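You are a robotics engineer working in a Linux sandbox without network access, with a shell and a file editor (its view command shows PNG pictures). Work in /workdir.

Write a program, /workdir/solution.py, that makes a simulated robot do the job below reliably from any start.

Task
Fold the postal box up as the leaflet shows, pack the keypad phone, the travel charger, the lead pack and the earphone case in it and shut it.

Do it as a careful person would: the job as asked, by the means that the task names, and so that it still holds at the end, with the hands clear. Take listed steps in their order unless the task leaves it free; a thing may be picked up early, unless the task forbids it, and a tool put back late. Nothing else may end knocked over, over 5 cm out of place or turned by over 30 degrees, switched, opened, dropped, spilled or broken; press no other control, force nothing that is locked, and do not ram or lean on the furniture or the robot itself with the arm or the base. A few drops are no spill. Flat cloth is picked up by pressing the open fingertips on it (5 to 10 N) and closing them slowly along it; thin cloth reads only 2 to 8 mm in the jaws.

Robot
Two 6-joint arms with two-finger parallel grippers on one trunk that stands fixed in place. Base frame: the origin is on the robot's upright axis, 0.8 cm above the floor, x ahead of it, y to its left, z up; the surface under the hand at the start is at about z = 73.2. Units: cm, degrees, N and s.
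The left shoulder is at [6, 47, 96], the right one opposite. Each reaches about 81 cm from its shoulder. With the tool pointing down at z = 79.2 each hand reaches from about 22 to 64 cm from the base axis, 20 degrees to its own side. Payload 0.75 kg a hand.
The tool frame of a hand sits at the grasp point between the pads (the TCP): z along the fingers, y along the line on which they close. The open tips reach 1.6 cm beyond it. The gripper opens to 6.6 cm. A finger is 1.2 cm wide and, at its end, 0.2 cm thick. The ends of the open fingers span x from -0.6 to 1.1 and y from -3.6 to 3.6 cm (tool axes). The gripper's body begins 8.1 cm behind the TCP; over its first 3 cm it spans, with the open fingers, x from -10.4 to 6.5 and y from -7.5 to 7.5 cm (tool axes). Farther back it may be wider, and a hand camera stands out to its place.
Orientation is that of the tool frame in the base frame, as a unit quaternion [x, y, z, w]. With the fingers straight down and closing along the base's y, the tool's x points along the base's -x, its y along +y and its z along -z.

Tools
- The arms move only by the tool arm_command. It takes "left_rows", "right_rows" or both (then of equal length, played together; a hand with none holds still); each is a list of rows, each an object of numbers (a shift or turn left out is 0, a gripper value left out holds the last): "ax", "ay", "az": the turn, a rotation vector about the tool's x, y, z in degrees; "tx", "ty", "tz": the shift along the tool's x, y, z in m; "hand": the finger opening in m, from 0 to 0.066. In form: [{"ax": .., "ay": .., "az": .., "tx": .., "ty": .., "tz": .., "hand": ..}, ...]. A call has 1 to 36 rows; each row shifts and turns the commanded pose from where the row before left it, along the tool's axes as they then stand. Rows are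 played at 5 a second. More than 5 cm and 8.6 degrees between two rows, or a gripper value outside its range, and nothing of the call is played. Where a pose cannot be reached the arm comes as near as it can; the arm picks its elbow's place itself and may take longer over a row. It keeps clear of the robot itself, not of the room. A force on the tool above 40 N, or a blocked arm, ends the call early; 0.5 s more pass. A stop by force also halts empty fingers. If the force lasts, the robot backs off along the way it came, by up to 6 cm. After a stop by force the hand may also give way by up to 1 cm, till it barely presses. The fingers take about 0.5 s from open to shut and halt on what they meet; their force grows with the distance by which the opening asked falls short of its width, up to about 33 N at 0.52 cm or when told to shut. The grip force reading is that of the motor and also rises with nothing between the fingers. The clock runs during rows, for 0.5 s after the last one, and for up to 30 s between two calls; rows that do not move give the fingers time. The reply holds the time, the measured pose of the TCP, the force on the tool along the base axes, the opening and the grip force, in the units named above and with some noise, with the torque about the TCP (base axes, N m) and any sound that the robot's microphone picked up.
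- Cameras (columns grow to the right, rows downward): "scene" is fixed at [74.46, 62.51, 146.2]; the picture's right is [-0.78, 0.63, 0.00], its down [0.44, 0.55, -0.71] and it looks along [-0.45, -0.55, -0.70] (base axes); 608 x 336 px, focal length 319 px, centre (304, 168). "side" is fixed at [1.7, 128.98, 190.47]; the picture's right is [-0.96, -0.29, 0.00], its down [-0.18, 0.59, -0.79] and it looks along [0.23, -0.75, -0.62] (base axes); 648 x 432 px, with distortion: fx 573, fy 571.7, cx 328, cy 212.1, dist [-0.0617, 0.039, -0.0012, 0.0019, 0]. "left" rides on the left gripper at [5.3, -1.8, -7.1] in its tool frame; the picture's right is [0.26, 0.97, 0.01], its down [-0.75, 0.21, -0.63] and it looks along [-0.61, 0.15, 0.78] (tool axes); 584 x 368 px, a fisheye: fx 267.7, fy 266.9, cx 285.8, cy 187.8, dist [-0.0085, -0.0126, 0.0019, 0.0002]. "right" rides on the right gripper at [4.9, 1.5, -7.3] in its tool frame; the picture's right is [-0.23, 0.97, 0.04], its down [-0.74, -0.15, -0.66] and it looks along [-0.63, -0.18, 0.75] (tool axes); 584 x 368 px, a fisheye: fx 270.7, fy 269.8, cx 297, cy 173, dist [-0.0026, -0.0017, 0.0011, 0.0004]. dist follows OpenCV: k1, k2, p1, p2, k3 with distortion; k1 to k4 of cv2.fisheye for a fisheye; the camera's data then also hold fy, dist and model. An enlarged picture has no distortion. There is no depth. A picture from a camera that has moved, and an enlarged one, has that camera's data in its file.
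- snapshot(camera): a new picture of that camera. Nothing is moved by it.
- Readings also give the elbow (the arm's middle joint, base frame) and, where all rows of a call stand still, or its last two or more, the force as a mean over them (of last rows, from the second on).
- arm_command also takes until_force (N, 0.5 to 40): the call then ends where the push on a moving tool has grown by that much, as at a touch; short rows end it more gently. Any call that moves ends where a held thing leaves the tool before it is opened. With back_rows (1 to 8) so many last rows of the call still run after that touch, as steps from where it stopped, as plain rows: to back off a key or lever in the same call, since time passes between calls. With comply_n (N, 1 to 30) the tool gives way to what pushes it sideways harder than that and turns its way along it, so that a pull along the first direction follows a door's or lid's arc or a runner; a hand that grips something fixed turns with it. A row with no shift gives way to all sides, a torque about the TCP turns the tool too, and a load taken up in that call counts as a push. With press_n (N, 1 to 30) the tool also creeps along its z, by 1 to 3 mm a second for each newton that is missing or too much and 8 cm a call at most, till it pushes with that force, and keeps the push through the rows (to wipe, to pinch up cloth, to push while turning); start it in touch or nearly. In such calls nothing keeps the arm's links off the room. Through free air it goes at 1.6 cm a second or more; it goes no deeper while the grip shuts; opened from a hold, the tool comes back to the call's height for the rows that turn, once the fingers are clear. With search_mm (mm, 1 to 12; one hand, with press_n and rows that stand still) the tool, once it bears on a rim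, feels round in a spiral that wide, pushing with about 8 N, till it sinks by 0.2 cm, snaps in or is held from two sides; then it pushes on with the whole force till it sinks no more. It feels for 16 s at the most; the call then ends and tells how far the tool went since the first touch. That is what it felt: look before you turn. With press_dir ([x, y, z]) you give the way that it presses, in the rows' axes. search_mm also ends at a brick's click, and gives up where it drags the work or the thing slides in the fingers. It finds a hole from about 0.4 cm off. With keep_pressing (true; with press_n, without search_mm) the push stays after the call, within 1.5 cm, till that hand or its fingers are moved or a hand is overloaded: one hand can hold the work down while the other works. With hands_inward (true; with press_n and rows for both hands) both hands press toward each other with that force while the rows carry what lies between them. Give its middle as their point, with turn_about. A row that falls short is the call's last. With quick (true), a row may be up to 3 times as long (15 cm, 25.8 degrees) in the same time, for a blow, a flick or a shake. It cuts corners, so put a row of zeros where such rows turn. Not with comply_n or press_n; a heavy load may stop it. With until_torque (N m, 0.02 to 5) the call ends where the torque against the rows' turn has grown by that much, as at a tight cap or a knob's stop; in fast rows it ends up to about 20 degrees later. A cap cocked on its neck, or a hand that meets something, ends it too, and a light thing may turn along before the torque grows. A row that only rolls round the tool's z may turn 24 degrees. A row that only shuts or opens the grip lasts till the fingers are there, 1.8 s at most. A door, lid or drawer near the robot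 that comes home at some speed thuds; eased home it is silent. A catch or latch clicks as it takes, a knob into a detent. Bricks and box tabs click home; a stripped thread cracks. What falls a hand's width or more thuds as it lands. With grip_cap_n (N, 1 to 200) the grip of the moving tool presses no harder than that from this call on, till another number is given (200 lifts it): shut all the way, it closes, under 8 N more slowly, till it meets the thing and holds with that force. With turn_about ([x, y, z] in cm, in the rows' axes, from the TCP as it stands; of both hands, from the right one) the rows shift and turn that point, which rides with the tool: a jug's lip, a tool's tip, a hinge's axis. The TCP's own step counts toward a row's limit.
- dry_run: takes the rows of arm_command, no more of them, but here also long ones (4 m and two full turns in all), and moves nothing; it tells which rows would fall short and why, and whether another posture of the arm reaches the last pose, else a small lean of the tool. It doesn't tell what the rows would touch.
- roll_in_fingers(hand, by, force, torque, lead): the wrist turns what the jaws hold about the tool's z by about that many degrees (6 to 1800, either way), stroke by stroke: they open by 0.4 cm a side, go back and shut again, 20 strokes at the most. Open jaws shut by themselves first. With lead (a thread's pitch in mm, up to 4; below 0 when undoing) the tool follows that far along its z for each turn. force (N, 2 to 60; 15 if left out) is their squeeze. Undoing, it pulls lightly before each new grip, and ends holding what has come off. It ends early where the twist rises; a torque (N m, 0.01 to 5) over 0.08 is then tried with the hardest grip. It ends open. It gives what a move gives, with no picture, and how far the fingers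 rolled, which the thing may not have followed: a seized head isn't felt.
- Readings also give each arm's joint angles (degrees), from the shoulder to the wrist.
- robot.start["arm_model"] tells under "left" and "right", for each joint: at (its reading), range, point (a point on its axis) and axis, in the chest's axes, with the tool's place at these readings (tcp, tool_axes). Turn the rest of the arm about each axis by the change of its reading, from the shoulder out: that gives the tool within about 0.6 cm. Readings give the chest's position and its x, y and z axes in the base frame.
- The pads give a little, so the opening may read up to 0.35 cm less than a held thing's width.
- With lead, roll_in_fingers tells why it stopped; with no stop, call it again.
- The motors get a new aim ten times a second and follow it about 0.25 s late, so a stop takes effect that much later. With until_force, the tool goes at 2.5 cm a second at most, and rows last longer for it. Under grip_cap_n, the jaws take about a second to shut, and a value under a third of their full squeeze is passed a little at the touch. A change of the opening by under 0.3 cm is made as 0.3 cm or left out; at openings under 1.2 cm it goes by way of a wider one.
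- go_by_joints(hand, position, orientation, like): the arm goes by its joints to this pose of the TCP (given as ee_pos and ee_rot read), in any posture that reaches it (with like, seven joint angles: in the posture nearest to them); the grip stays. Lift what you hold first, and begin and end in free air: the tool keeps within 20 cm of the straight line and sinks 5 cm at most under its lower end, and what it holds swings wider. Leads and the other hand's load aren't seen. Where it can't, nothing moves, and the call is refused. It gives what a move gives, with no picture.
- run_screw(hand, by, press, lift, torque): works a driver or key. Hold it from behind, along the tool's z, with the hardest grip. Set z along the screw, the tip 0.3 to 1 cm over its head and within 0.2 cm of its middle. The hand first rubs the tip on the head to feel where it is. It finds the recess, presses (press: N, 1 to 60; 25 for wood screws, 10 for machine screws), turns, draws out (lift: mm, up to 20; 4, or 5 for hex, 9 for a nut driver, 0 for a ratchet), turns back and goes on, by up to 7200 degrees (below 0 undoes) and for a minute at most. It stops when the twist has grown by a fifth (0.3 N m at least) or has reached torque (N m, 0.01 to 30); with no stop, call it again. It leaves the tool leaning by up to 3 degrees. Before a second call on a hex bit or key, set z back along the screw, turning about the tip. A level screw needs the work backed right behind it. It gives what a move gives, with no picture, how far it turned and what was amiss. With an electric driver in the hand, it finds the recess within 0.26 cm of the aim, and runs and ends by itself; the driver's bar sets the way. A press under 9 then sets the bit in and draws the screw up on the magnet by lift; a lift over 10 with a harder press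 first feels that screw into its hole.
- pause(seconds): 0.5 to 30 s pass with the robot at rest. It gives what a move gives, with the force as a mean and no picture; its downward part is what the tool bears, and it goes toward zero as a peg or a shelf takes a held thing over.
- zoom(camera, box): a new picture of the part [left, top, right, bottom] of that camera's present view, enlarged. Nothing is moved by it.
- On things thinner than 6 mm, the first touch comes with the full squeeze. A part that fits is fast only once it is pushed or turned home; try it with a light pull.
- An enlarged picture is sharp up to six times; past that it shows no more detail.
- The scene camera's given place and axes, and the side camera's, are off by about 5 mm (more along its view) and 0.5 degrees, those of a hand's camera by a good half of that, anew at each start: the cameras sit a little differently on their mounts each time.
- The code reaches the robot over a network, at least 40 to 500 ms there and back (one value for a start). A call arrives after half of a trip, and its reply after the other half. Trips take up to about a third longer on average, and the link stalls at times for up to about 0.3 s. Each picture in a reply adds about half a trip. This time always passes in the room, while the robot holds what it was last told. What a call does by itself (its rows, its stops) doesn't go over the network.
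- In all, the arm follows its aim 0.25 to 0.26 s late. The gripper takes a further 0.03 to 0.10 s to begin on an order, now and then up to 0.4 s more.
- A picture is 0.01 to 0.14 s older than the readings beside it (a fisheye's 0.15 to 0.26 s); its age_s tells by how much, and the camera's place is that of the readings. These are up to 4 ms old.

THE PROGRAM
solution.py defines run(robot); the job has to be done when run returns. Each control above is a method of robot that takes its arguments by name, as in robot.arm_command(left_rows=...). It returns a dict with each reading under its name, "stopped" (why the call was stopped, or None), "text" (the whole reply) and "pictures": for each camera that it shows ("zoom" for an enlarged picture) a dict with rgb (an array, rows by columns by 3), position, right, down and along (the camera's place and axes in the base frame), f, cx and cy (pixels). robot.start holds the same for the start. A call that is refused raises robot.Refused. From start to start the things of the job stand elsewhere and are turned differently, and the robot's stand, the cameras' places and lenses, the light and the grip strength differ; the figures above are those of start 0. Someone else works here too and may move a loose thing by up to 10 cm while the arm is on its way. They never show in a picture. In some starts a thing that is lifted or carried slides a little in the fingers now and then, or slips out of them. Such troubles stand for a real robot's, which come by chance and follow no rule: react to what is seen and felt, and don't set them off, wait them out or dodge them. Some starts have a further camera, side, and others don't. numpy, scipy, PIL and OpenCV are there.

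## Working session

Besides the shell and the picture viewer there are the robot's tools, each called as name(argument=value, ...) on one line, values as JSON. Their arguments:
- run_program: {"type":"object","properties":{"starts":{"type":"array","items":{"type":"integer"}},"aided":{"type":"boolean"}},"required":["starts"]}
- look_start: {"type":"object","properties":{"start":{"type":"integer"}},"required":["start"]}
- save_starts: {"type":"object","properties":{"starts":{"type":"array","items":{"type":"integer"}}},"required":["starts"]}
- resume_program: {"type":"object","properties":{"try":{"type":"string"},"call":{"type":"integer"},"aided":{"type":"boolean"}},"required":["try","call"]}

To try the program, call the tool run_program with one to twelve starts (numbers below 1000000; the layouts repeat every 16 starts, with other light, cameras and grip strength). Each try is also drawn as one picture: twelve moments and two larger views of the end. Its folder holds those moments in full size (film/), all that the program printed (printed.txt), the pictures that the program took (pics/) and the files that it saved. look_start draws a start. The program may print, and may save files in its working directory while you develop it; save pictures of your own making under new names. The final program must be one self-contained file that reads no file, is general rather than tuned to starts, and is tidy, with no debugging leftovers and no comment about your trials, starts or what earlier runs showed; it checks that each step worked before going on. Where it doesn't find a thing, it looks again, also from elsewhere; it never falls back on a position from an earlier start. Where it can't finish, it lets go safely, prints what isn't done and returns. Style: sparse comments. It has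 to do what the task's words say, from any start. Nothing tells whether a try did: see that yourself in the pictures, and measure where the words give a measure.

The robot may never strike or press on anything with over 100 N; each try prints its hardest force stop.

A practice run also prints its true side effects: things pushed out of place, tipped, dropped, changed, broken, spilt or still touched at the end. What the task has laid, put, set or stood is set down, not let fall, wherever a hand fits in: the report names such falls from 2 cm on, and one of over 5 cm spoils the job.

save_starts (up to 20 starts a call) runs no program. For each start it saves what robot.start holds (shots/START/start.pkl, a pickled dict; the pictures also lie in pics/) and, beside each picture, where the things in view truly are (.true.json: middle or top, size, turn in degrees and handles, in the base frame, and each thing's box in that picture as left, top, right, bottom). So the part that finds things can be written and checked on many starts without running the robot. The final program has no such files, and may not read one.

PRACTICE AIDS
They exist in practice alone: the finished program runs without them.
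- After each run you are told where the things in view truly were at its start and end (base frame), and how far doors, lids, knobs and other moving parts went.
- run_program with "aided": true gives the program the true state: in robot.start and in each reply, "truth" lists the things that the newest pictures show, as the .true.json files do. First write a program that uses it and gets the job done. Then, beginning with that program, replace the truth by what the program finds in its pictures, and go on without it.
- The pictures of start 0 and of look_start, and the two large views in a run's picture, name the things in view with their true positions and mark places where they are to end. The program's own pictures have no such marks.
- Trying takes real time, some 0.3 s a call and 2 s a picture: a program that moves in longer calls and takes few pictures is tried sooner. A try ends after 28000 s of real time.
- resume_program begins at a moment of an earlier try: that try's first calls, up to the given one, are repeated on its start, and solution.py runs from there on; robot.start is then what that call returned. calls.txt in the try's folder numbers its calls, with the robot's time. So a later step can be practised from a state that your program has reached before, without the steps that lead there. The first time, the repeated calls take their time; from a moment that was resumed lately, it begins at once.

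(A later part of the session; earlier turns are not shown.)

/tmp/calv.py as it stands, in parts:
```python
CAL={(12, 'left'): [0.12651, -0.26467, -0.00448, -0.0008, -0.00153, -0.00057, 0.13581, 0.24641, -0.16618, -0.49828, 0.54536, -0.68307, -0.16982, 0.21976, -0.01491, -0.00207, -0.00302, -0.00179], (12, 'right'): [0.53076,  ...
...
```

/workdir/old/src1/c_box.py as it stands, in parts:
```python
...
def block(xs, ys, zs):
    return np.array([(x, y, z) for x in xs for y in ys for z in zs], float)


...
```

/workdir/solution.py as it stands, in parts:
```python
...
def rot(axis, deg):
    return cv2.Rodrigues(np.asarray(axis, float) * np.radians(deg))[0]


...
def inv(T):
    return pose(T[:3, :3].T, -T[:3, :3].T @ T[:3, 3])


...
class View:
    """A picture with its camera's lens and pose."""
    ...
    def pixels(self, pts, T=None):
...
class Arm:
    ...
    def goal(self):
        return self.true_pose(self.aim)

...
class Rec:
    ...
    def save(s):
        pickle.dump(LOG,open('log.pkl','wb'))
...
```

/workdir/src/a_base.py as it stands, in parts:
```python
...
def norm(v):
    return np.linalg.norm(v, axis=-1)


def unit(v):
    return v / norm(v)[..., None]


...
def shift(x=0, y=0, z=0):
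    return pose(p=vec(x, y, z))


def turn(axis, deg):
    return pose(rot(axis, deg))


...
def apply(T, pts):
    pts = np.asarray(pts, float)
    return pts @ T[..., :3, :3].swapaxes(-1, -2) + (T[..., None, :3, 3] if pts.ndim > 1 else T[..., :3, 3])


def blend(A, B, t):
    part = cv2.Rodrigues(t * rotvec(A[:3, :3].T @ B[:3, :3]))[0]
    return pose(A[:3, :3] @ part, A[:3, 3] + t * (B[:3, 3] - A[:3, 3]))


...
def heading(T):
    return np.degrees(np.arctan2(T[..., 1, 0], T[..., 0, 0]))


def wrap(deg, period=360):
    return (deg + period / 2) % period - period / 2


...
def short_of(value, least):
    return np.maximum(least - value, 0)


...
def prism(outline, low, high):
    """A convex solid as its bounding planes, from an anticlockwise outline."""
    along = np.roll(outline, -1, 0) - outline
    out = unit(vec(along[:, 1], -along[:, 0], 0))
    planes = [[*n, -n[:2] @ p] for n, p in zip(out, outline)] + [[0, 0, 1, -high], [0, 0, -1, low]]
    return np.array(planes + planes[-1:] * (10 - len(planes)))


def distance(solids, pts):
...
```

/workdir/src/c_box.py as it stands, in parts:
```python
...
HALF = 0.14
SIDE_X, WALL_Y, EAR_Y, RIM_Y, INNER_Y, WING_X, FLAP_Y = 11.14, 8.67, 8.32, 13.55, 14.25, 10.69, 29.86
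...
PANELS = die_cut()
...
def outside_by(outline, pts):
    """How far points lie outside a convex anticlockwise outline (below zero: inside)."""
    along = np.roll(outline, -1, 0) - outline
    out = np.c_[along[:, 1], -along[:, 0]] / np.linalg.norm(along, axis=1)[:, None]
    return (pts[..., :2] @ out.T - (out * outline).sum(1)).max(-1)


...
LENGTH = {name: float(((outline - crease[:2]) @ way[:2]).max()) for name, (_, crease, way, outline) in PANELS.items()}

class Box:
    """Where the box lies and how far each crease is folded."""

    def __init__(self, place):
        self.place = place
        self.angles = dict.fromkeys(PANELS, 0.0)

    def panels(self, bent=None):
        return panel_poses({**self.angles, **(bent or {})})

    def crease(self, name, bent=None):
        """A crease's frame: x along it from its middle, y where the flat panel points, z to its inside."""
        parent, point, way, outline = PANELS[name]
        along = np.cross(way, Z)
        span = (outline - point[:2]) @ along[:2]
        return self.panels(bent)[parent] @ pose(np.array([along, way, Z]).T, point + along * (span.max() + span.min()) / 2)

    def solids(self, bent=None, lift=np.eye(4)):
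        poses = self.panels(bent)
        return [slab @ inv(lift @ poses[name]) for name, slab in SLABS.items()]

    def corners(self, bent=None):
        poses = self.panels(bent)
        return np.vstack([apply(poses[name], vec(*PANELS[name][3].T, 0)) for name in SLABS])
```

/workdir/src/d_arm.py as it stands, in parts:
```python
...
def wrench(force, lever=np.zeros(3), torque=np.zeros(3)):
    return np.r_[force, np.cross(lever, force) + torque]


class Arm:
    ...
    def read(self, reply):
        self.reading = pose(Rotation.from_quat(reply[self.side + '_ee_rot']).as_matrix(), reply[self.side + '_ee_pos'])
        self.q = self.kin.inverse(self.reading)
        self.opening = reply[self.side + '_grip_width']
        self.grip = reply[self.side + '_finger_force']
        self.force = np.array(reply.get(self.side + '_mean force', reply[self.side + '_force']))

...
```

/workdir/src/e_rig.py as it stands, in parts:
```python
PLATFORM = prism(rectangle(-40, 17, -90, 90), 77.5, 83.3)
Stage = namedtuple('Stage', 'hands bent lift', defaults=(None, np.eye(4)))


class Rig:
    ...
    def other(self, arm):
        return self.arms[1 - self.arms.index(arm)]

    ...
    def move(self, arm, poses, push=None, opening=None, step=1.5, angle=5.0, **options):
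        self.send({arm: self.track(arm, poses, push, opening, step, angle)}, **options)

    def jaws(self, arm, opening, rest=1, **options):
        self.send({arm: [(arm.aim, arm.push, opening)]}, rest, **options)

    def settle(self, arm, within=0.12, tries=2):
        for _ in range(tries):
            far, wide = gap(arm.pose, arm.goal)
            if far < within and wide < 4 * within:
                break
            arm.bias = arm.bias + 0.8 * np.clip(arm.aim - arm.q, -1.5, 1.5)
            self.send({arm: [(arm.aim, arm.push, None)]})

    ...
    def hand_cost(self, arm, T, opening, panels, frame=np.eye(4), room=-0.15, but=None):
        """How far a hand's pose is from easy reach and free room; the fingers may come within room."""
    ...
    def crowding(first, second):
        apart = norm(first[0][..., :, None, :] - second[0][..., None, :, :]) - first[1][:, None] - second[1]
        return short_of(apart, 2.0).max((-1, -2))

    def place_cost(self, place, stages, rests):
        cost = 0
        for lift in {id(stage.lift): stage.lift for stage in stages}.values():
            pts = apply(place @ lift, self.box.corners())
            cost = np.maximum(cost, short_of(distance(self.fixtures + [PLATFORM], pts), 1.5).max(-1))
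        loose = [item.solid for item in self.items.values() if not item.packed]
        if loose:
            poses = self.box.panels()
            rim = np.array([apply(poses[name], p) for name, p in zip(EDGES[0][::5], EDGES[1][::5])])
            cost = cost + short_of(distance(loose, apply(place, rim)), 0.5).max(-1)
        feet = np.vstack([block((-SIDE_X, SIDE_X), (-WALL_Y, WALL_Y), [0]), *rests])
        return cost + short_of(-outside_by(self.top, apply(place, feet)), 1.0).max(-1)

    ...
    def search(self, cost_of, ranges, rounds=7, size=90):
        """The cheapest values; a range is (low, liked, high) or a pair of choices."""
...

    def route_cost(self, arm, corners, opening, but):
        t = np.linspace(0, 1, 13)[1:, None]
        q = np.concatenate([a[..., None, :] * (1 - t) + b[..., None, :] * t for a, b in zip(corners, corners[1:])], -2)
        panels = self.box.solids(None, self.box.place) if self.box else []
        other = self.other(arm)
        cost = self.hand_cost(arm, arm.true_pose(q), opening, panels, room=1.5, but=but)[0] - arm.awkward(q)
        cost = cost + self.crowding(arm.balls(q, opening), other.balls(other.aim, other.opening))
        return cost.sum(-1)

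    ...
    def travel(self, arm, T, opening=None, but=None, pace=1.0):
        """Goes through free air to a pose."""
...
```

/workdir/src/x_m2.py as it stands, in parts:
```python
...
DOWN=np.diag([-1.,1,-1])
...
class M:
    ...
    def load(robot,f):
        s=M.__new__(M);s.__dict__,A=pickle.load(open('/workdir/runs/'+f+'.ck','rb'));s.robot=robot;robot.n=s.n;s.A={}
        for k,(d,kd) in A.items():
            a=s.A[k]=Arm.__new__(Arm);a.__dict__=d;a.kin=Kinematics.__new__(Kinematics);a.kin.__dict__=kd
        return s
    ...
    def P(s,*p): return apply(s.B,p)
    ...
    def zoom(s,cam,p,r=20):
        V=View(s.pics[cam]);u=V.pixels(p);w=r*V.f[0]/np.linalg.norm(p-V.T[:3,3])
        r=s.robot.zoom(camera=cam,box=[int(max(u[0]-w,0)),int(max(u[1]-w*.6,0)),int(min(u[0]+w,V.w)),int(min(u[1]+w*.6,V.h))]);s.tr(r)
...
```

View /tmp/a.png

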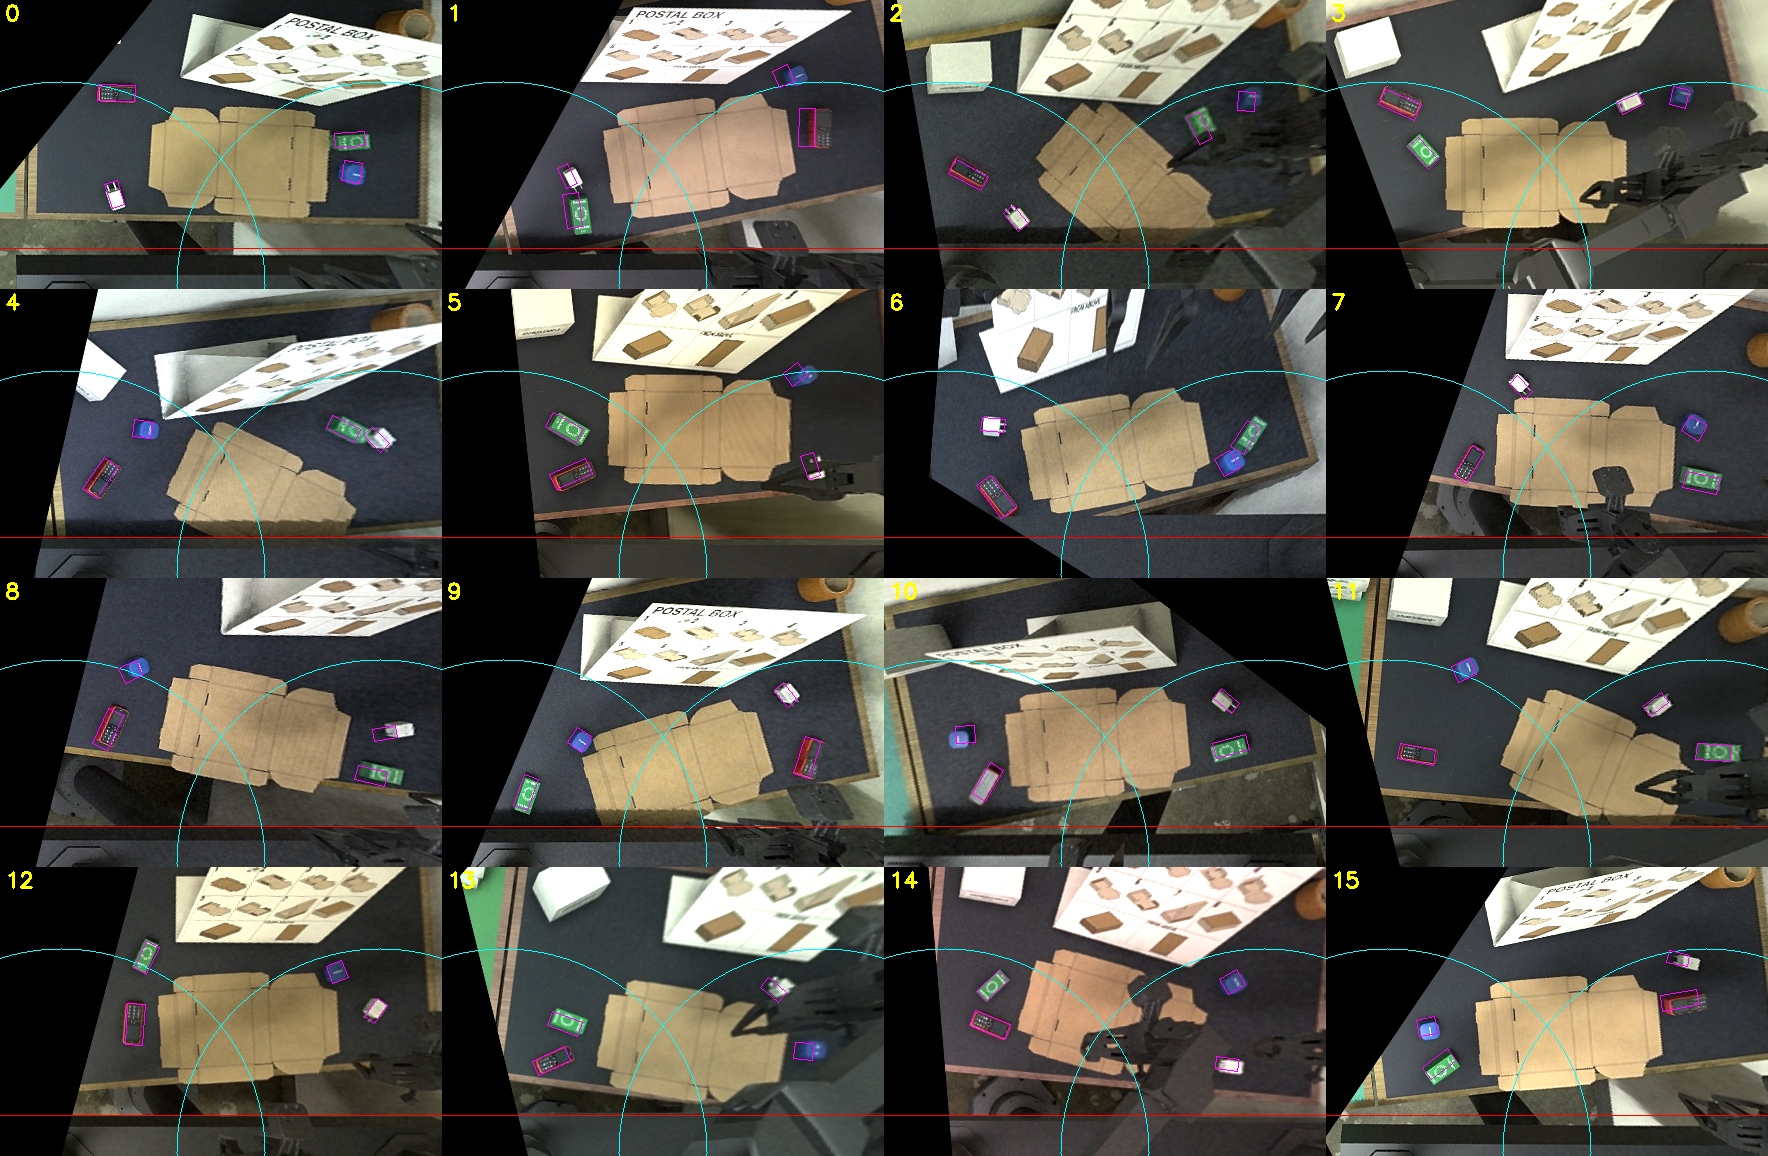

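```bash
cd /workdir; cat > src/x_world.py <<'E'
import json, glob
_LEAF=[((181,78),(325,104)),((581,82),(725,84)),((1019,90),(1163,104)),((1504,93),(1640,55)),((162,418),(308,400)),((594,360),(738,374)),((997,392),(1133,345)),((1506,358),(1650,364)),((221,634),(366,635)),((581,678),(724,686)),((1030,678),(1177,665)),((1487,646),(1630,674)),((176,941),(320,942)),((664,940),(809,944)),((1054,928),(1191,966)),((1494,946),(1637,920))]
_EDGE=[((35,219),(442,224)),((520,250),(884,192)),((900,262),(1290,212)),((1380,237),(1768,218)),((50,555),(442,530)),((490,522),(884,484)),((930,555),(1320,463)),((1380,476),(1768,530)),((43,751),(442,797)),((490,835),(884,778)),((915,836),(1326,758)),((1380,800),(1768,836)),((45,1075),(440,1077)),((500,1091),(884,1065)),((935,1075),(1326,1090)),((1370,1104),(1768,1070))]
def _xy(p,s): return np.array([90-(p[1]-289*(s//4))/3.4,65-(p[0]-442*(s%4))/3.4])
def _quad(pp,s,deep,inset=0):
    a,b=_xy(pp[0],s),_xy(pp[1],s);d=unit(b-a);n=np.array([-d[1],d[0]])
    return np.array([a+inset*n,b+inset*n,b+(deep-inset)*n,a+(deep-inset)*n])
def world(rig,s):
    b=json.load(open('/workdir/boxposes.json'))[str(s)];s%=16
    rig.box=Box(pose(rot(Z,np.degrees(b[3])),b[:3]));rig.table=b[2]-.14
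    rig.top=_quad(_EDGE[s],s,65)
    rig.fixtures=[prism(_quad(_LEAF[s],s,19.3,i),0,rig.table+h) for i,h in ((0,8),(2.9,17),(6,26.5))]
E
python3 - <<'E'
import re
s=open('src/e_rig.py').read()
a=s.index("    def place_cost");b=s.index("    def route_cost")
s=s[:a]+'''    def search(self, cost_of, ranges, rounds=22, size=48):
        """The cheapest values by differential evolution; a range is (low, liked, high) or a pair of choices."""
        low, liked, high = (np.array([r[i] for r in ranges.values()], float) for i in (0, -2, -1))
        free = np.array([len(r) == 3 for r in ranges.values()])
        draw = self.random

        def rated(batch):
            batch = np.where(free, np.clip(batch, low, high), np.where(abs(batch - low) < abs(batch - high), low, high))
            fault = cost_of(SimpleNamespace(**dict(zip(ranges, batch.T))))
            return np.c_[fault + 0.5 * (free * ((batch - liked) / (high - low)) ** 2).sum(1), fault, batch]

        anywhere = draw.uniform(low, high, (4 * size, len(low)))
        kept = rated(np.where(free, liked + (anywhere - liked) * draw.uniform(0.2, 1, (4 * size, 1)), anywhere))
        kept = kept[np.argsort(kept[:, 0])[:size]]
        for _ in range(rounds):
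            own = kept[:, 2:]
            good, first, second = (own[draw.integers(0, count, size)] for count in (size // 6, size, size))
            mixed = own + draw.uniform(0.4, 0.9, (size, 1)) * (good - own + first - second)
            tried = rated(np.where(draw.random(own.shape) < 0.8, mixed, own))
            kept = np.where(tried[:, :1] < kept[:, :1], tried, kept)
            kept = kept[np.argsort(kept[:, 0])]
        return SimpleNamespace(**dict(zip(ranges, kept[0, 2:])), fault=kept[0, 1], score=kept[0, 0])

'''+s[b:]
s=s.replace("Stage = namedtuple('Stage', 'hands bent lift', defaults=(None, np.eye(4)))\n","")
open('src/e_rig.py','w').write(s)
E
cat > src/g_moves.py <<'E'


# One moment of a move, in the box's frame: the working hand, the creases as bent then, the push that it takes.
Stage = namedtuple('Stage', 'pose opening bent push lift', defaults=(None, np.zeros(3), np.eye(4)))
CREASE_STIFFNESS = 0.03
SPIN = (0, 180)


def hand(frame, pitch, spin=0):
    """The tool with its fingertips about a frame's origin, closing along its y and tilted about that line."""
    return frame @ shift(z=0.5 * abs(sin(pitch))) @ turn(Y, pitch) @ pose(DOWN) @ turn(Z, spin) @ shift(-0.28, 0, -TIP_Z)


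def set_after(bend):
    return 0.6 * max(bend - 15, 0)


def bend_for(set_angle):
    return 15 + set_angle / 0.6


def spring(box, name, angle):
    return CREASE_STIFFNESS * WIDTH[name] * max(angle - max(box.angles[name], set_after(angle)), 0)


def on_panel(box, name, bent, p):
    """The tool with a panel's edge between its jaws."""
    angle = {**box.angles, **bent}[name]
    return hand(box.crease(name, bent) @ turn(X, angle - 90) @ shift(p.along, 0, LENGTH[name] - 2.6), p.pitch, p.spin)


class Press:
    """Shut fingers that hold a flat panel on the table."""

    def __init__(self, xs, ys, force=20):
        self.ranges = dict(hold_x=xs, hold_y=ys, hold_turn=(-270, 0, 270), hold_lean=(-35, 0, 35), hold_pitch=(-40, 0, 40))
        self.force = force

    @staticmethod
    def pose(p):
        return hand(shift(p.hold_x, p.hold_y, HALF) @ turn(Z, p.hold_turn) @ turn(X, p.hold_lean), p.hold_pitch)


class Sweep:
    """One finger of the open hand carries a panel round its crease."""

    def __init__(self, box, name, to, hold):
        self.box, self.name, self.to, self.hold = box, name, to, hold
        span = max(WIDTH[name] / 2 - 4.5, 0.3)
        self.ranges = dict(along=(-span, 0, span), pitch=(-42, 0, 42), lean=(-25, -12, 0), last_lean=(-25, -8, -2), spin=SPIN)

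    def stage(self, p, angle):
        crease, length = self.box.crease(self.name), LENGTH[self.name]
        lean = p.lean + (p.last_lean - p.lean) * min(angle / 110, 1)
        slope = np.maximum(angle, 84 + lean)
        edge = apply(turn(X, angle), (0, length, -HALF))
        depth = np.minimum(1.5, (edge[2] + 0.1) / sin(slope)) if angle < 90 else 1.5
        tip = edge + vec(p.along, -depth * cos(slope), -depth * sin(slope))
        force = spring(self.box, self.name, angle) / np.maximum(length * cos(slope - angle) - 1.2, 2.5)
        return Stage(hand(crease @ pose(p=tip) @ turn(X, lean) @ shift(y=-WIDE / 2), p.pitch, p.spin), WIDE,
                     {self.name: angle}, vec(0, -force * sin(slope), force * cos(slope)) @ crease[:3, :3].T)

    def stages(self, p):
        return [self.stage(p, angle) for angle in np.linspace(self.box.angles[self.name], self.to, 4)]


class Flip:
    """A pinch that pins the card just inside an ear's crease and rolls the ear's edge off the table."""

    hold = None
    ranges = dict(pitch=(-30, 0, 30), spin=SPIN)

    def __init__(self, box, name):
        self.box, self.name = box, name

    def stage(self, p, lean, opening):
        pivot = self.box.crease(self.name) @ shift(0, -0.3, HALF)
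        return Stage(hand(pivot @ turn(X, lean) @ shift(y=opening / 2), p.pitch, p.spin), opening, {self.name: max(lean, 0)})

    def stages(self, p):
        return [self.stage(p, -3, WIDE), self.stage(p, 38, 6.0)]


class Lever:
    """One hand holds the card down on one side of a crease; the other turns the rest about it by a raised panel."""

    def __init__(self, box, name, to, fixed, handle, hold, raised=None):
        self.box, self.name, self.to, self.fixed, self.handle, self.hold = box, name, to, fixed, handle, hold
        self.raised = raised or {}
        span = max(WIDTH[handle] / 2 - 3.5, 0.3)
        self.ranges = dict(along=(-span, 0, span), pitch=(-45, 0, 45), spin=SPIN)

    def stage(self, p, angle):
        bent = {**self.raised, self.name: angle}
        lift = inv(self.box.panels(bent)[self.fixed])
        T = lift @ on_panel(self.box, self.handle, bent, p)
        crease = lift @ self.box.crease(self.name, bent)
        way = np.cross(crease[:3, 0], T[..., :3, 3] - crease[:3, 3]) * (-1 if self.fixed == self.name else 1)
        return Stage(T, 2.5, bent, spring(self.box, self.name, angle) * way / (way ** 2).sum(-1, keepdims=True), lift)

    def stages(self, p):
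        return [self.stage(p, angle) for angle in np.linspace(self.box.angles[self.name], self.to, 3)]


class Tuck:
    """A finger from above leads an ear round the end of its standing wall, and the jaws press it to that wall."""

    PATH = [(4.4, 3.4), (1.4, 3.9), (-0.9, 2.4), (-1.3, -0.4), (-0.4, -3.0), (-0.1, -3.6)]
    ranges = dict(pitch=(-35, 0, 35), spin=SPIN)

    def __init__(self, box, name, hold):
        self.box, self.name, self.hold = box, name, hold

    def stages(self, p):
        wall, _, way, outline = PANELS[self.name]
        out = np.sign(outline[0, 0])
        corner = apply(self.box.panels()[wall], (out * (SIDE_X + 3.6), way[1] * EAR_Y, 0))
        stages = []
        for (beside, beyond), angle in zip(self.PATH, (0, 35, 75, 115, 150, 178)):
            frame = pose(p=corner + (out * beside, way[1] * beyond, 0))
            push = -vec(out * cos(angle), way[1] * sin(angle), 0) * spring(self.box, self.name, angle) / 3.5
            stages.append(Stage(hand(frame, p.pitch, p.spin) @ shift(z=1.1), 5.0, {self.name: angle}, push * (angle < 170)))
        return stages


class Roll:
    """The fingers raise the front wall and turn the inner wall over it, one on either side."""

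    ranges = dict(along=(-3, 0, 3), pitch=(-25, 0, 25), spin=SPIN)

    def __init__(self, box, hold):
        self.box, self.hold = box, hold

    def stages(self, p):
        crease = self.box.crease('front')

        def stage(tip, lean, opening, front, curl, push):
            frame = crease @ shift(p.along, *tip) @ turn(X, lean) @ shift(y=opening / 2)
            return Stage(hand(frame, p.pitch, p.spin), opening, {'front': front, 'rim': curl / 2, 'inner': curl / 2},
                         crease[:3, :3] @ (0, *push))

        rest = self.box.angles['front']
        stages = [stage((12.0, 0.9), -35, 1.2, rest, 0, (0, 0)), stage((8.6, 1.2), -40, 1.2, 28, 0, (-0.5, 0.5)),
                  stage((5.2, 5.0), -52, 1.2, 46, 20, (-2, 1.5)), stage((1.4, 7.0), -58, 4.0, 72, 28, (-3.5, 0)),
                  stage((-2.0, 6.9), -58, 4.0, 90, 45, (-4.5, -2.5))]
        for curl, lean in ((70, -44), (95, -29), (120, -13), (145, 0), (165, 4), (180, 4)):
            tip = apply(inv(crease) @ self.box.panels({'front': 90, 'rim': curl / 2, 'inner': curl / 2})['inner'],
                        (0, -INNER_Y - 2.6, -HALF))[1:]
            down = spring(self.box, 'inner', curl / 2) / 2.9 * sin(curl)
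            stages.append(stage(tip, lean, (HALF - tip[0]) / cos(lean), 90, curl, (-4.5, -down)))
        return stages


class Carry:
    """The box slides to a new place, held by a standing panel."""

    hold = None

    def __init__(self, box, handle, target, raised=None):
        self.box, self.handle, self.lift, self.raised = box, handle, inv(box.place) @ target, raised or {}
        span = max(WIDTH[handle] / 2 - 3.5, 0.3)
        self.ranges = dict(along=(-span, 0, span), pitch=(-45, 0, 45), spin=SPIN)

    def stages(self, p):
        grip = on_panel(self.box, self.handle, self.raised, p)
        lifts = [blend(np.eye(4), self.lift, t) for t in np.linspace(0, 1, 4)]
        return [Stage(lift @ grip, 2.5, self.raised, lift=lift) for lift in lifts]
E
cat >> src/c_box.py <<'E'
E
python3 - <<'E'
s=open('/workdir/src/c_box.py').read()
s=s.replace("\n\nclass Box:","WIDTH = {name: float(np.ptp(outline @ np.cross(way, Z)[:2])) for name, (_, _, way, outline) in PANELS.items()}\n\n\nclass Box:")
open('/workdir/src/c_box.py','w').write(s)
E
cat > src/h_plan.py <<'E'


class Planner(Rig):
    """Chooses the hands' stances for a move, and the place where the box has to lie for it."""

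    def move_cost(self, move, worker, p, place):
        holder, cost, last = self.other(worker), 0, None
        for stage in move.stages(p):
            panels = self.box.solids(stage.bent, stage.lift)
            more, q = self.hand_cost(worker, place @ stage.pose, stage.opening, panels, place)
            balls = worker.balls(q, stage.opening)
            more += short_of(distance(panels, apply(inv(place), balls[0][..., -14:, :])), 5.5).max(-1)
            more += short_of(distance(self.fixtures + [PLATFORM], apply(place @ stage.lift, self.box.corners(stage.bent))), 1.0).max(-1)
            if move.hold:
                held, held_q = self.hand_cost(holder, place @ move.hold.pose(p), 0, panels, place)
                more += held + 0.5 * self.crowding(balls, holder.balls(held_q, 0))
            cost, last = np.maximum(cost, more) + 0.1 * more + (0 if last is None else 0.1 * short_of(100, np.abs(q - last).max(-1))), q
        return cost

    def place_cost(self, place):
        feet = apply(place, block((-SIDE_X, SIDE_X), (-RIM_Y, FLAP_Y), [0]))
        return short_of(-outside_by(self.top, feet), 2.0).max(-1)

    def stance(self, move):
        options = []
        for arm in self.arms:
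            best = self.search(lambda p: self.move_cost(move, arm, p, self.box.place),
                               {**move.ranges, **(move.hold.ranges if move.hold else {})})
            best.arm = arm
            options.append(best)
        return min(options, key=lambda best: best.score)

    def place_for(self, move):
        here = self.box.place

        def place(p):
            return shift(p.dx, p.dy) @ here @ shift(y=8) @ turn(Z, p.yaw) @ shift(y=-8)

        ranges = dict(dx=(-20, 0, 20), dy=(-35, 0, 35), yaw=(-70, 0, 70), **move.ranges, **(move.hold.ranges if move.hold else {}))
        options = [self.search(lambda p: self.move_cost(move, arm, p, place(p)) + self.place_cost(place(p)), ranges, 30)
                   for arm in self.arms]
        best = min(options, key=lambda best: best.score)
        return place(best), best
E
cat > /tmp/t1.py <<'E'
import time,sys
for f in ('a_base','b_kin','c_box','d_arm','e_rig','g_moves','h_plan','x_dev','x_world'): exec(open(f'/workdir/src/{f}.py').read())
def show(p): return ' '.join(f'{k}={v:.1f}' if k!='arm' else v.side for k,v in vars(p).items())
for s in map(int,sys.argv[1:]):
    d=pickle.load(open(f'/workdir/shots/{s}/start.pkl','rb'))
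    J=Planner(SimpleNamespace(start=d));world(J,s);B=J.box
    base=Press((-7,0,7),(-6,0,6));lid=Press((-7,0,7),(16,21.7,27))
    def t(tag,m):
        t0=time.time();p=J.stance(m);print(s,tag,show(p),'t=%.1f'%(time.time()-t0))
        if p.fault>.3:
            pl,p=J.place_for(m);print('     ->',show(p));B.place=pl
    for k in '+-':
        e='front ear'+k
        t('flip'+k,Flip(B,e));B.angles[e]=15
        t('sweep ear',Sweep(B,e,70,base))
        t('lever side',Lever(B,'side'+k,45,'base',e,base,{e:70}));B.angles[e]=30;B.angles['side'+k]=18
        t('sweep side',Sweep(B,'side'+k,165,base));B.angles['side'+k]=90
    for e in ('front ear+','front ear-','back ear+','back ear-'):
        t('tuck '+e,Tuck(B,e,base));B.angles[e]=92
    t('lever front',Lever(B,'front',38,'front','side+',Press((-7,0,7),(-13,-12.5,-12))));B.angles['front']=14
    t('roll',Roll(B,Press((-7,0,7),(-2,1,4))));B.angles.update(front=90,rim=90,inner=90)
    for k,g in zip('+-',(1,-1)):
        t('lever wing'+k,Lever(B,'wing'+k,42,'wing'+k,'front',Press(sorted((g*13.3,g*13.6,g*13.9)),(20,23,26.5))));B.angles['wing'+k]=16
    for k in '+-':
        t('sweep wing'+k,Sweep(B,'wing'+k,172,lid));B.angles['wing'+k]=94
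    t('lever flap',Lever(B,'flap',42,'flap','wing+',Press((-7,0,7),(32.5,32.8,33.1))));B.angles['flap']=16
    t('sweep flap',Sweep(B,'flap',175,lid))
E
python3 /tmp/t1.py 12
```

```text
12 flip+ pitch=-7.7 spin=0.0 fault=0.0 score=0.0 left t=0.5
12 sweep ear along=-0.0 pitch=-6.1 lean=-11.6 last_lean=-10.4 spin=0.0 hold_x=-0.0 hold_y=0.2 hold_turn=7.4 hold_lean=-3.5 hold_pitch=-1.9 fault=0.0 score=0.0 left t=1.7
12 lever side along=-0.1 pitch=-4.6 spin=0.0 hold_x=-0.7 hold_y=0.3 hold_turn=64.4 hold_lean=-3.6 hold_pitch=7.7 fault=0.0 score=0.0 left t=1.3
12 sweep side along=-0.4 pitch=-24.2 lean=-8.7 last_lean=-8.4 spin=0.0 hold_x=-1.9 hold_y=-5.1 hold_turn=-8.8 hold_lean=16.6 hold_pitch=-12.1 fault=0.0 score=0.2 right t=1.7
12 flip- pitch=-30.0 spin=180.0 fault=10.2 score=10.4 left t=0.4
     -> dx=-0.6 dy=20.7 yaw=-2.9 pitch=-5.9 spin=180.0 fault=0.0 score=0.0
12 sweep ear along=-0.1 pitch=-12.7 lean=-2.7 last_lean=-8.5 spin=180.0 hold_x=4.5 hold_y=5.2 hold_turn=94.6 hold_lean=10.8 hold_pitch=35.2 fault=0.0 score=0.4 left t=1.5
12 lever side along=-0.1 pitch=19.2 spin=0.0 hold_x=5.9 hold_y=5.9 hold_turn=92.6 hold_lean=3.1 hold_pitch=32.8 fault=0.0 score=0.4 left t=1.2
12 sweep side along=-2.7 pitch=-7.6 lean=-5.8 last_lean=-7.4 spin=180.0 hold_x=1.8 hold_y=6.0 hold_turn=-119.4 hold_lean=14.1 hold_pitch=-40.0 fault=0.0 score=0.4 left t=1.4
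12 tuck front ear+ pitch=-11.3 spin=0.0 hold_x=1.2 hold_y=6.0 hold_turn=64.5 hold_lean=-6.3 hold_pitch=39.4 fault=0.0 score=0.3 left t=2.4
12 tuck front ear- pitch=-3.9 spin=0.0 hold_x=1.8 hold_y=6.0 hold_turn=26.0 hold_lean=-25.7 hold_pitch=26.9 fault=0.0 score=0.3 left t=2.5
12 tuck back ear+ pitch=20.6 spin=180.0 hold_x=-1.6 hold_y=6.0 hold_turn=-270.0 hold_lean=11.5 hold_pitch=40.0 fault=1.9 score=2.4 left t=2.4
     -> dx=0.6 dy=-10.9 yaw=-3.3 pitch=7.5 spin=0.0 hold_x=-1.0 hold_y=-1.0 hold_turn=-96.8 hold_lean=1.8 hold_pitch=-2.9 fault=0.0 score=0.0
12 tuck back ear- pitch=35.0 spin=0.0 hold_x=1.6 hold_y=-4.1 hold_turn=-74.4 hold_lean=-3.3 hold_pitch=16.9 fault=7.9 score=8.1 right t=2.6
     -> dx=0.5 dy=-11.2 yaw=5.0 pitch=14.9 spin=180.0 hold_x=2.8 hold_y=-1.1 hold_turn=-1.3 hold_lean=2.6 hold_pitch=12.6 fault=0.0 score=0.1
12 lever front along=-0.8 pitch=-20.1 spin=0.0 hold_x=-0.8 hold_y=-12.5 hold_turn=-72.8 hold_lean=-1.3 hold_pitch=1.0 fault=0.0 score=0.0 right t=1.4
12 roll along=0.1 pitch=-6.2 spin=0.0 hold_x=-2.3 hold_y=2.5 hold_turn=-106.8 hold_lean=12.7 hold_pitch=-29.7 fault=0.0 score=0.2 left t=4.2
12 lever wing+ along=0.1 pitch=0.2 spin=0.0 hold_x=13.6 hold_y=23.0 hold_turn=-4.7 hold_lean=-0.2 hold_pitch=-0.1 fault=0.0 score=0.0 left t=1.5
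12 lever wing- along=-1.2 pitch=-37.8 spin=180.0 hold_x=-13.6 hold_y=23.2 hold_turn=-29.0 hold_lean=-2.2 hold_pitch=0.2 fault=0.0 score=0.1 left t=1.5
12 sweep wing+ along=-2.9 pitch=-25.9 lean=-8.0 last_lean=-4.6 spin=180.0 hold_x=7.0 hold_y=16.6 hold_turn=74.9 hold_lean=32.4 hold_pitch=-32.7 fault=4.4 score=5.0 right t=1.6
     -> dx=4.1 dy=18.8 yaw=-14.8 along=0.4 pitch=21.1 lean=-9.4 last_lean=-8.4 spin=180.0 hold_x=-2.6 hold_y=23.3 hold_turn=-81.0 hold_lean=14.6 hold_pitch=-27.0 fault=0.0 score=0.2
12 sweep wing- along=0.5 pitch=27.3 lean=-8.6 last_lean=-8.4 spin=0.0 hold_x=3.6 hold_y=21.1 hold_turn=7.2 hold_lean=10.2 hold_pitch=20.0 fault=0.0 score=0.1 right t=1.7
12 lever flap along=4.0 pitch=43.8 spin=180.0 hold_x=1.4 hold_y=32.8 hold_turn=22.4 hold_lean=-6.2 hold_pitch=-3.8 fault=1.1 score=1.4 left t=1.2
     -> dx=3.9 dy=8.0 yaw=-13.5 along=-0.1 pitch=15.9 spin=180.0 hold_x=-3.7 hold_y=32.7 hold_turn=102.5 hold_lean=1.0 hold_pitch=7.3 fault=0.0 score=0.1
12 sweep flap along=-4.8 pitch=-3.3 lean=-10.9 last_lean=-15.1 spin=180.0 hold_x=4.4 hold_y=18.2 hold_turn=-72.2 hold_lean=-22.2 hold_pitch=-2.1 fault=0.0 score=0.3 right t=1.7
```

```bash
cd /workdir; cat > src/i_fold.py <<'E'


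FREE = np.zeros(6)


class Folder(Planner):
    """Carries out the moves on the box."""

    def hover(self, arm, T, opening):
        self.travel(arm, self.box.place @ T @ shift(z=-7), opening)

    def descend(self, arm, T, short=1.2):
        self.move(arm, self.box.place @ T @ shift(z=-short))
        self.settle(arm)
        self.move(arm, self.box.place @ T, step=short / 3)
        arm.engaged = True

    def withdraw(self, arm, opening=None):
        if arm.push.any():
            self.move(arm, arm.goal, FREE)
        if opening is not None:
            self.jaws(arm, opening, grip_cap_n=200)
        self.move(arm, arm.goal @ shift(z=[-1.5, -7]), step=1.6)
        arm.engaged, arm.bias = False, FREE

    def press(self, move, p):
        arm, T = self.other(p.arm), move.hold.pose(p)
        self.hover(arm, T, 0)
        self.descend(arm, T)
        self.move(arm, arm.goal, wrench(-move.hold.force * Z, TIP_Z * arm.goal[:3, 2]))
        return arm

    def play(self, arm, stages, jaws=True, **options):
        poses = self.box.place @ [stage.pose for stage in stages]
        pushes = [wrench(self.box.place[:3, :3] @ stage.push, TIP_Z * T[:3, 2]) for stage, T in zip(stages, poses)]
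        self.move(arm, poses, pushes, [stage.opening for stage in stages] if jaws else None, **{'step': 0.7, **options})
        self.note(arm, stages[-1])

    def prepare(self, move):
        p = self.stance(move)
        if p.fault > 0.3:
            self.carry(self.place_for(move)[0])
            p = self.stance(move)
        return p

    def flip(self, name):
        move = Flip(self.box, name)
        p = self.prepare(move)
        arm, first = p.arm, move.stage(p, -3.5, WIDE)
        self.hover(arm, first.pose, WIDE)
        self.look()
        self.descend(arm, first.pose)

        def pin(T):
            return wrench(-12 * Z, apply(self.box.place @ self.box.crease(name), (0, -0.3, HALF)) - T[:3, 3])

        self.move(arm, arm.goal, pin(arm.goal))
        self.jaws(arm, 0, rest=3, grip_cap_n=5)
        self.note(arm, first)
        poses = self.box.place @ [move.stage(p, lean, arm.opening).pose for lean in np.arange(-1, 38, 2)]
        self.move(arm, poses, [pin(T) for T in poses])
        self.note(arm, first)
        self.withdraw(arm, WIDE)
        self.look()

    def sweep(self, name, to, hold):
        move = Sweep(self.box, name, to, hold)
        p = self.prepare(move)
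        holder = self.press(move, p)
        self.swing(move, p)
        self.play(p.arm, [move.stage(p, angle)._replace(push=np.zeros(3)) for angle in np.linspace(to, set_after(to), 4)[1:]], step=1.5)
        self.withdraw(p.arm)
        self.withdraw(holder)
        self.look()

    def swing(self, move, p):
        start = self.box.angles[move.name]
        first = pose(p=self.box.crease(move.name)[:3, 1] * 0.8) @ move.stage(p, start).pose
        self.hover(p.arm, first, WIDE)
        self.look()
        self.descend(p.arm, first, 2.5)
        angles = np.linspace(start, move.to, int((move.to - start) / 6) + 2)
        for piece in np.array_split(angles, len(angles) // 5 + 1):
            self.play(p.arm, [move.stage(p, angle) for angle in piece])

    def take(self, arm, T):
        self.hover(arm, T, 4.0)
        self.look()
        self.descend(arm, T, 3.5)
        self.jaws(arm, 0)

    def lever(self, name, to, fixed, handle, hold):
        move = Lever(self.box, name, to, fixed, handle, hold)
        p = self.prepare(move)
        holder = self.press(move, p)
        self.take(p.arm, move.stage(p, self.box.angles[name]).pose)
        self.turn_by(move, p)
        self.withdraw(holder)
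        self.look()

    def turn_by(self, move, p):
        rest = set_after(move.to) if move.fixed != move.name else 5
        self.play(p.arm, [move.stage(p, angle) for angle in np.linspace(self.box.angles[move.name], move.to, 12)], False, step=1.2)
        self.box.angles[move.name] = set_after(move.to)
        if move.fixed == move.name:
            self.play(p.arm, [move.stage(p, angle) for angle in np.linspace(move.to, set_after(move.to), 5)], False, step=1.5)
            self.withdraw(self.other(p.arm))
            self.play(p.arm, [move.stage(p, angle) for angle in np.linspace(set_after(move.to), 0, 4)], False, step=1.2)
        else:
            self.play(p.arm, [move.stage(p, angle) for angle in np.linspace(move.to, rest, 5)], False, step=1.5)
        self.withdraw(p.arm, 4.0)

    def raise_side(self, ear, hold):
        move = Raise(self.box, ear, hold)
        p = self.prepare(move)
        holder = self.press(move, p)
        self.swing(move.sweep, p)
        self.play(p.arm, [move.lever.stage(p, 0)._replace(opening=WIDE)])
        self.jaws(p.arm, 0)
        self.turn_by(move.lever, p)
        self.withdraw(holder)
        self.look()

    def stroke(self, move):
        p = self.prepare(move)
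        holder = self.press(move, p)
        self.hover(p.arm, move.stages(p)[0].pose, move.stages(p)[0].opening)
        self.look()
        stages = move.stages(p)
        self.descend(p.arm, stages[0].pose)
        for stage in stages[1:]:
            self.play(p.arm, [stage])
        self.jaws(p.arm, 0, rest=2)
        self.note(p.arm, stages[-1])
        self.withdraw(p.arm, move.release)
        self.withdraw(holder)
        self.look()

    def carry(self, target):
        handles = [name for name in ('side+', 'side-', 'front', 'wing+', 'wing-') if self.box.angles[name] > 70]
        moves = [Carry(self.box, name, target) for name in handles]
        move, p = min(((move, self.stance(move)) for move in moves), key=lambda pair: pair[1].score)
        stages = move.stages(p)
        self.take(p.arm, stages[0].pose)
        self.play(p.arm, stages, False, step=1.2, angle=3)
        self.withdraw(p.arm, 4.0)
        self.look()
E
python3 - <<'E'
s=open('/workdir/src/g_moves.py').read()
s=s.replace('''class Tuck:''','''class Raise:
    """An ear is swept up and then serves as the handle that lifts its side wall off the table."""

    def __init__(self, box, ear, hold):
        self.sweep = Sweep(box, ear, 66, hold)
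        self.lever = Lever(box, PANELS[ear][0], 45, 'base', ear, hold, {ear: 66})
        self.hold, self.ranges = hold, self.sweep.ranges

    def stages(self, p):
        return self.sweep.stages(p)[::3] + self.lever.stages(p)


class Tuck:''')
s=s.replace("    ranges = dict(pitch=(-35, 0, 35), spin=SPIN)\n","    ranges = dict(pitch=(-35, 0, 35), spin=SPIN)\n    release = 5.0\n")
s=s.replace("    ranges = dict(along=(-3, 0, 3), pitch=(-25, 0, 25), spin=SPIN)\n","    ranges = dict(along=(-3, 0, 3), pitch=(-25, 0, 25), spin=SPIN)\n    release = 3.0\n")
open('/workdir/src/g_moves.py','w').write(s)
s=open('/workdir/src/i_fold.py').read()
s=s.replace("""    def withdraw(self, arm, opening=None):
""","""    def withdraw(self, arm, opening=None):
        if not arm.engaged:
            return
""")
open('/workdir/src/i_fold.py','w').write(s)
E
head -1 old/calv.py > src/x_cal.py
cat > src/x_job.py <<'E'
import io, time, traceback
def show(p): return ' '.join(f'{k.replace("hold_","h")}={v:.1f}' if k!='arm' else v.side for k,v in vars(p).items())
def tname(k):
    n=k.replace('postal box ','').replace('lid ','').replace('wall top','rim').replace(' wall','')
    if n.startswith('left '): n=n[5:]+'-'
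    if n.startswith('right '): n=n[6:]+'+'
    return n
class _P(pickle.Pickler):
    def persistent_id(s,o):
        if isinstance(o,type) and globals().get(o.__name__) is o and o.__module__==Rec.__module__: return o.__name__
class _U(pickle.Unpickler):
    def persistent_load(s,n): return globals()[n]
class DevMix:
    def ck(s,name):
        r=s.robot;s.n=r.n;s.robot=None;_P(open(name+'.ck','wb')).dump(s.__dict__);s.robot=r;print('CK',name,r.n,'t=%.0f'%s.reply['clock'])
    @classmethod
    def load(c,robot,f):
        s=c.__new__(c);s.__dict__=_U(open(glob.glob('/workdir/runs/'+f.replace('/','*/')+'.ck')[0],'rb')).load();s.robot=robot;robot.n=s.n
        return s
    def stance(s,move):
        p=super().stance(move);print(' plan',type(move).__name__,getattr(move,'name',''),show(p));return p
    def tangles(s,r):
        return {tname(t['name']):t['now'] for t in r.get('truth',[]) if 'now' in t and t['name'].startswith('postal')}
    def note(s,arm,stage):
        A=s.tangles(s.reply);e=s.box.place[:3,:3].T@(arm.pose[:3,3]-arm.goal[:3,3])
        b=[t for t in s.reply.get('truth',[]) if t['name']=='postal box']
        bb=' box %s %s %s'%((b[0]['centre']-s.box.place[:3,3]).round(1),round(wrap(b[0]['yaw']-heading(s.box.place))),b[0]['tilt']) if b else ''
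        print('   ',' '.join('%s %.0f/%.0f'%(k,v,A.get(k,np.nan)) for k,v in (stage.bent or {}).items()),'e',e.round(1),'w',arm.opening,bb,s.heard);s.heard=''
class Dev(DevMix,Folder):
    def zoomat(s,p,r,cam='scene'):
        V=s.cams[cam];p=apply(s.box.place,p);u=V.pixels(p);w=r*V.f[0]/norm(p-V.T[:3,3])
        s.reply=dict(s.reply,truth=s.robot.zoom(camera=cam,box=[int(max(u[0]-w,0)),int(max(u[1]-w*.7,0)),int(min(u[0]+w,V.w)),int(min(u[1]+w*.7,V.h))])['truth'])
    def look(s):
        s.zoomat(*s.focus)
        r=s.reply;A=s.tangles(r);s.box.angles.update(A);P=[];Q=[];yaw=None
        for t in r['truth']:
            n=tname(t['name'])
            if n in ('side+','side-','front','back','lid','flap','rim','inner'): P.append(s.box.crease(n)[:3,3]);Q.append(t['pivot'])
            if t['name']=='postal box': P.append((0,0,0));Q.append(t['centre']);yaw=t['yaw']
        yaw=heading(s.box.place) if yaw is None else yaw
        x=least_squares(lambda x:np.r_[(apply(pose(rot(Z,x[2]),(x[0],x[1],0)),P)-Q)[:,:2].ravel(),(x[2]-yaw)*.01],[*Q[0][:2],yaw]).x
        s.box.place=pose(rot(Z,x[2]),(x[0],x[1],s.box.place[2,3]))
        print('  look',x.round(1),' '.join('%s=%.0f'%kv for kv in A.items() if abs(kv[1])>1))
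def fresh(robot,st):
    J=Dev(robot);world(J,st);J.cams={k:View(v) for k,v in robot.start['pictures'].items()};J.focus=((0,-6,0),16)
    for a in J.arms: a.errors=np.array(CAL[st,a.side])
    return J
def run(robot):
    robot=Rec(robot)
    try: main(robot)
    except Exception: traceback.print_exc(limit=-3,file=__import__('sys').stdout)
    finally: robot.save()
base=Press((-7,0,7),(-6,0,6));lid=Press((-7,0,7),(16,21.7,27))
E
cat > mk.sh <<'E'
cd /workdir; cat src/[a-w]_*.py src/x_{dev,world,cal,job}.py $@ > solution.py
E
mv src/x_m.py src/x_m2.py old/
cat > /tmp/m.py <<'E'
def main(robot):
    J=fresh(robot,12)
    J.flip('front ear+');J.ck('a')
    J.raise_side('front ear+',base);J.ck('b')
    J.sweep('side+',163,base);J.ck('c')
E
bash mk.sh /tmp/m.py; python3 -c "import solution"
```

```text
(no output)
```

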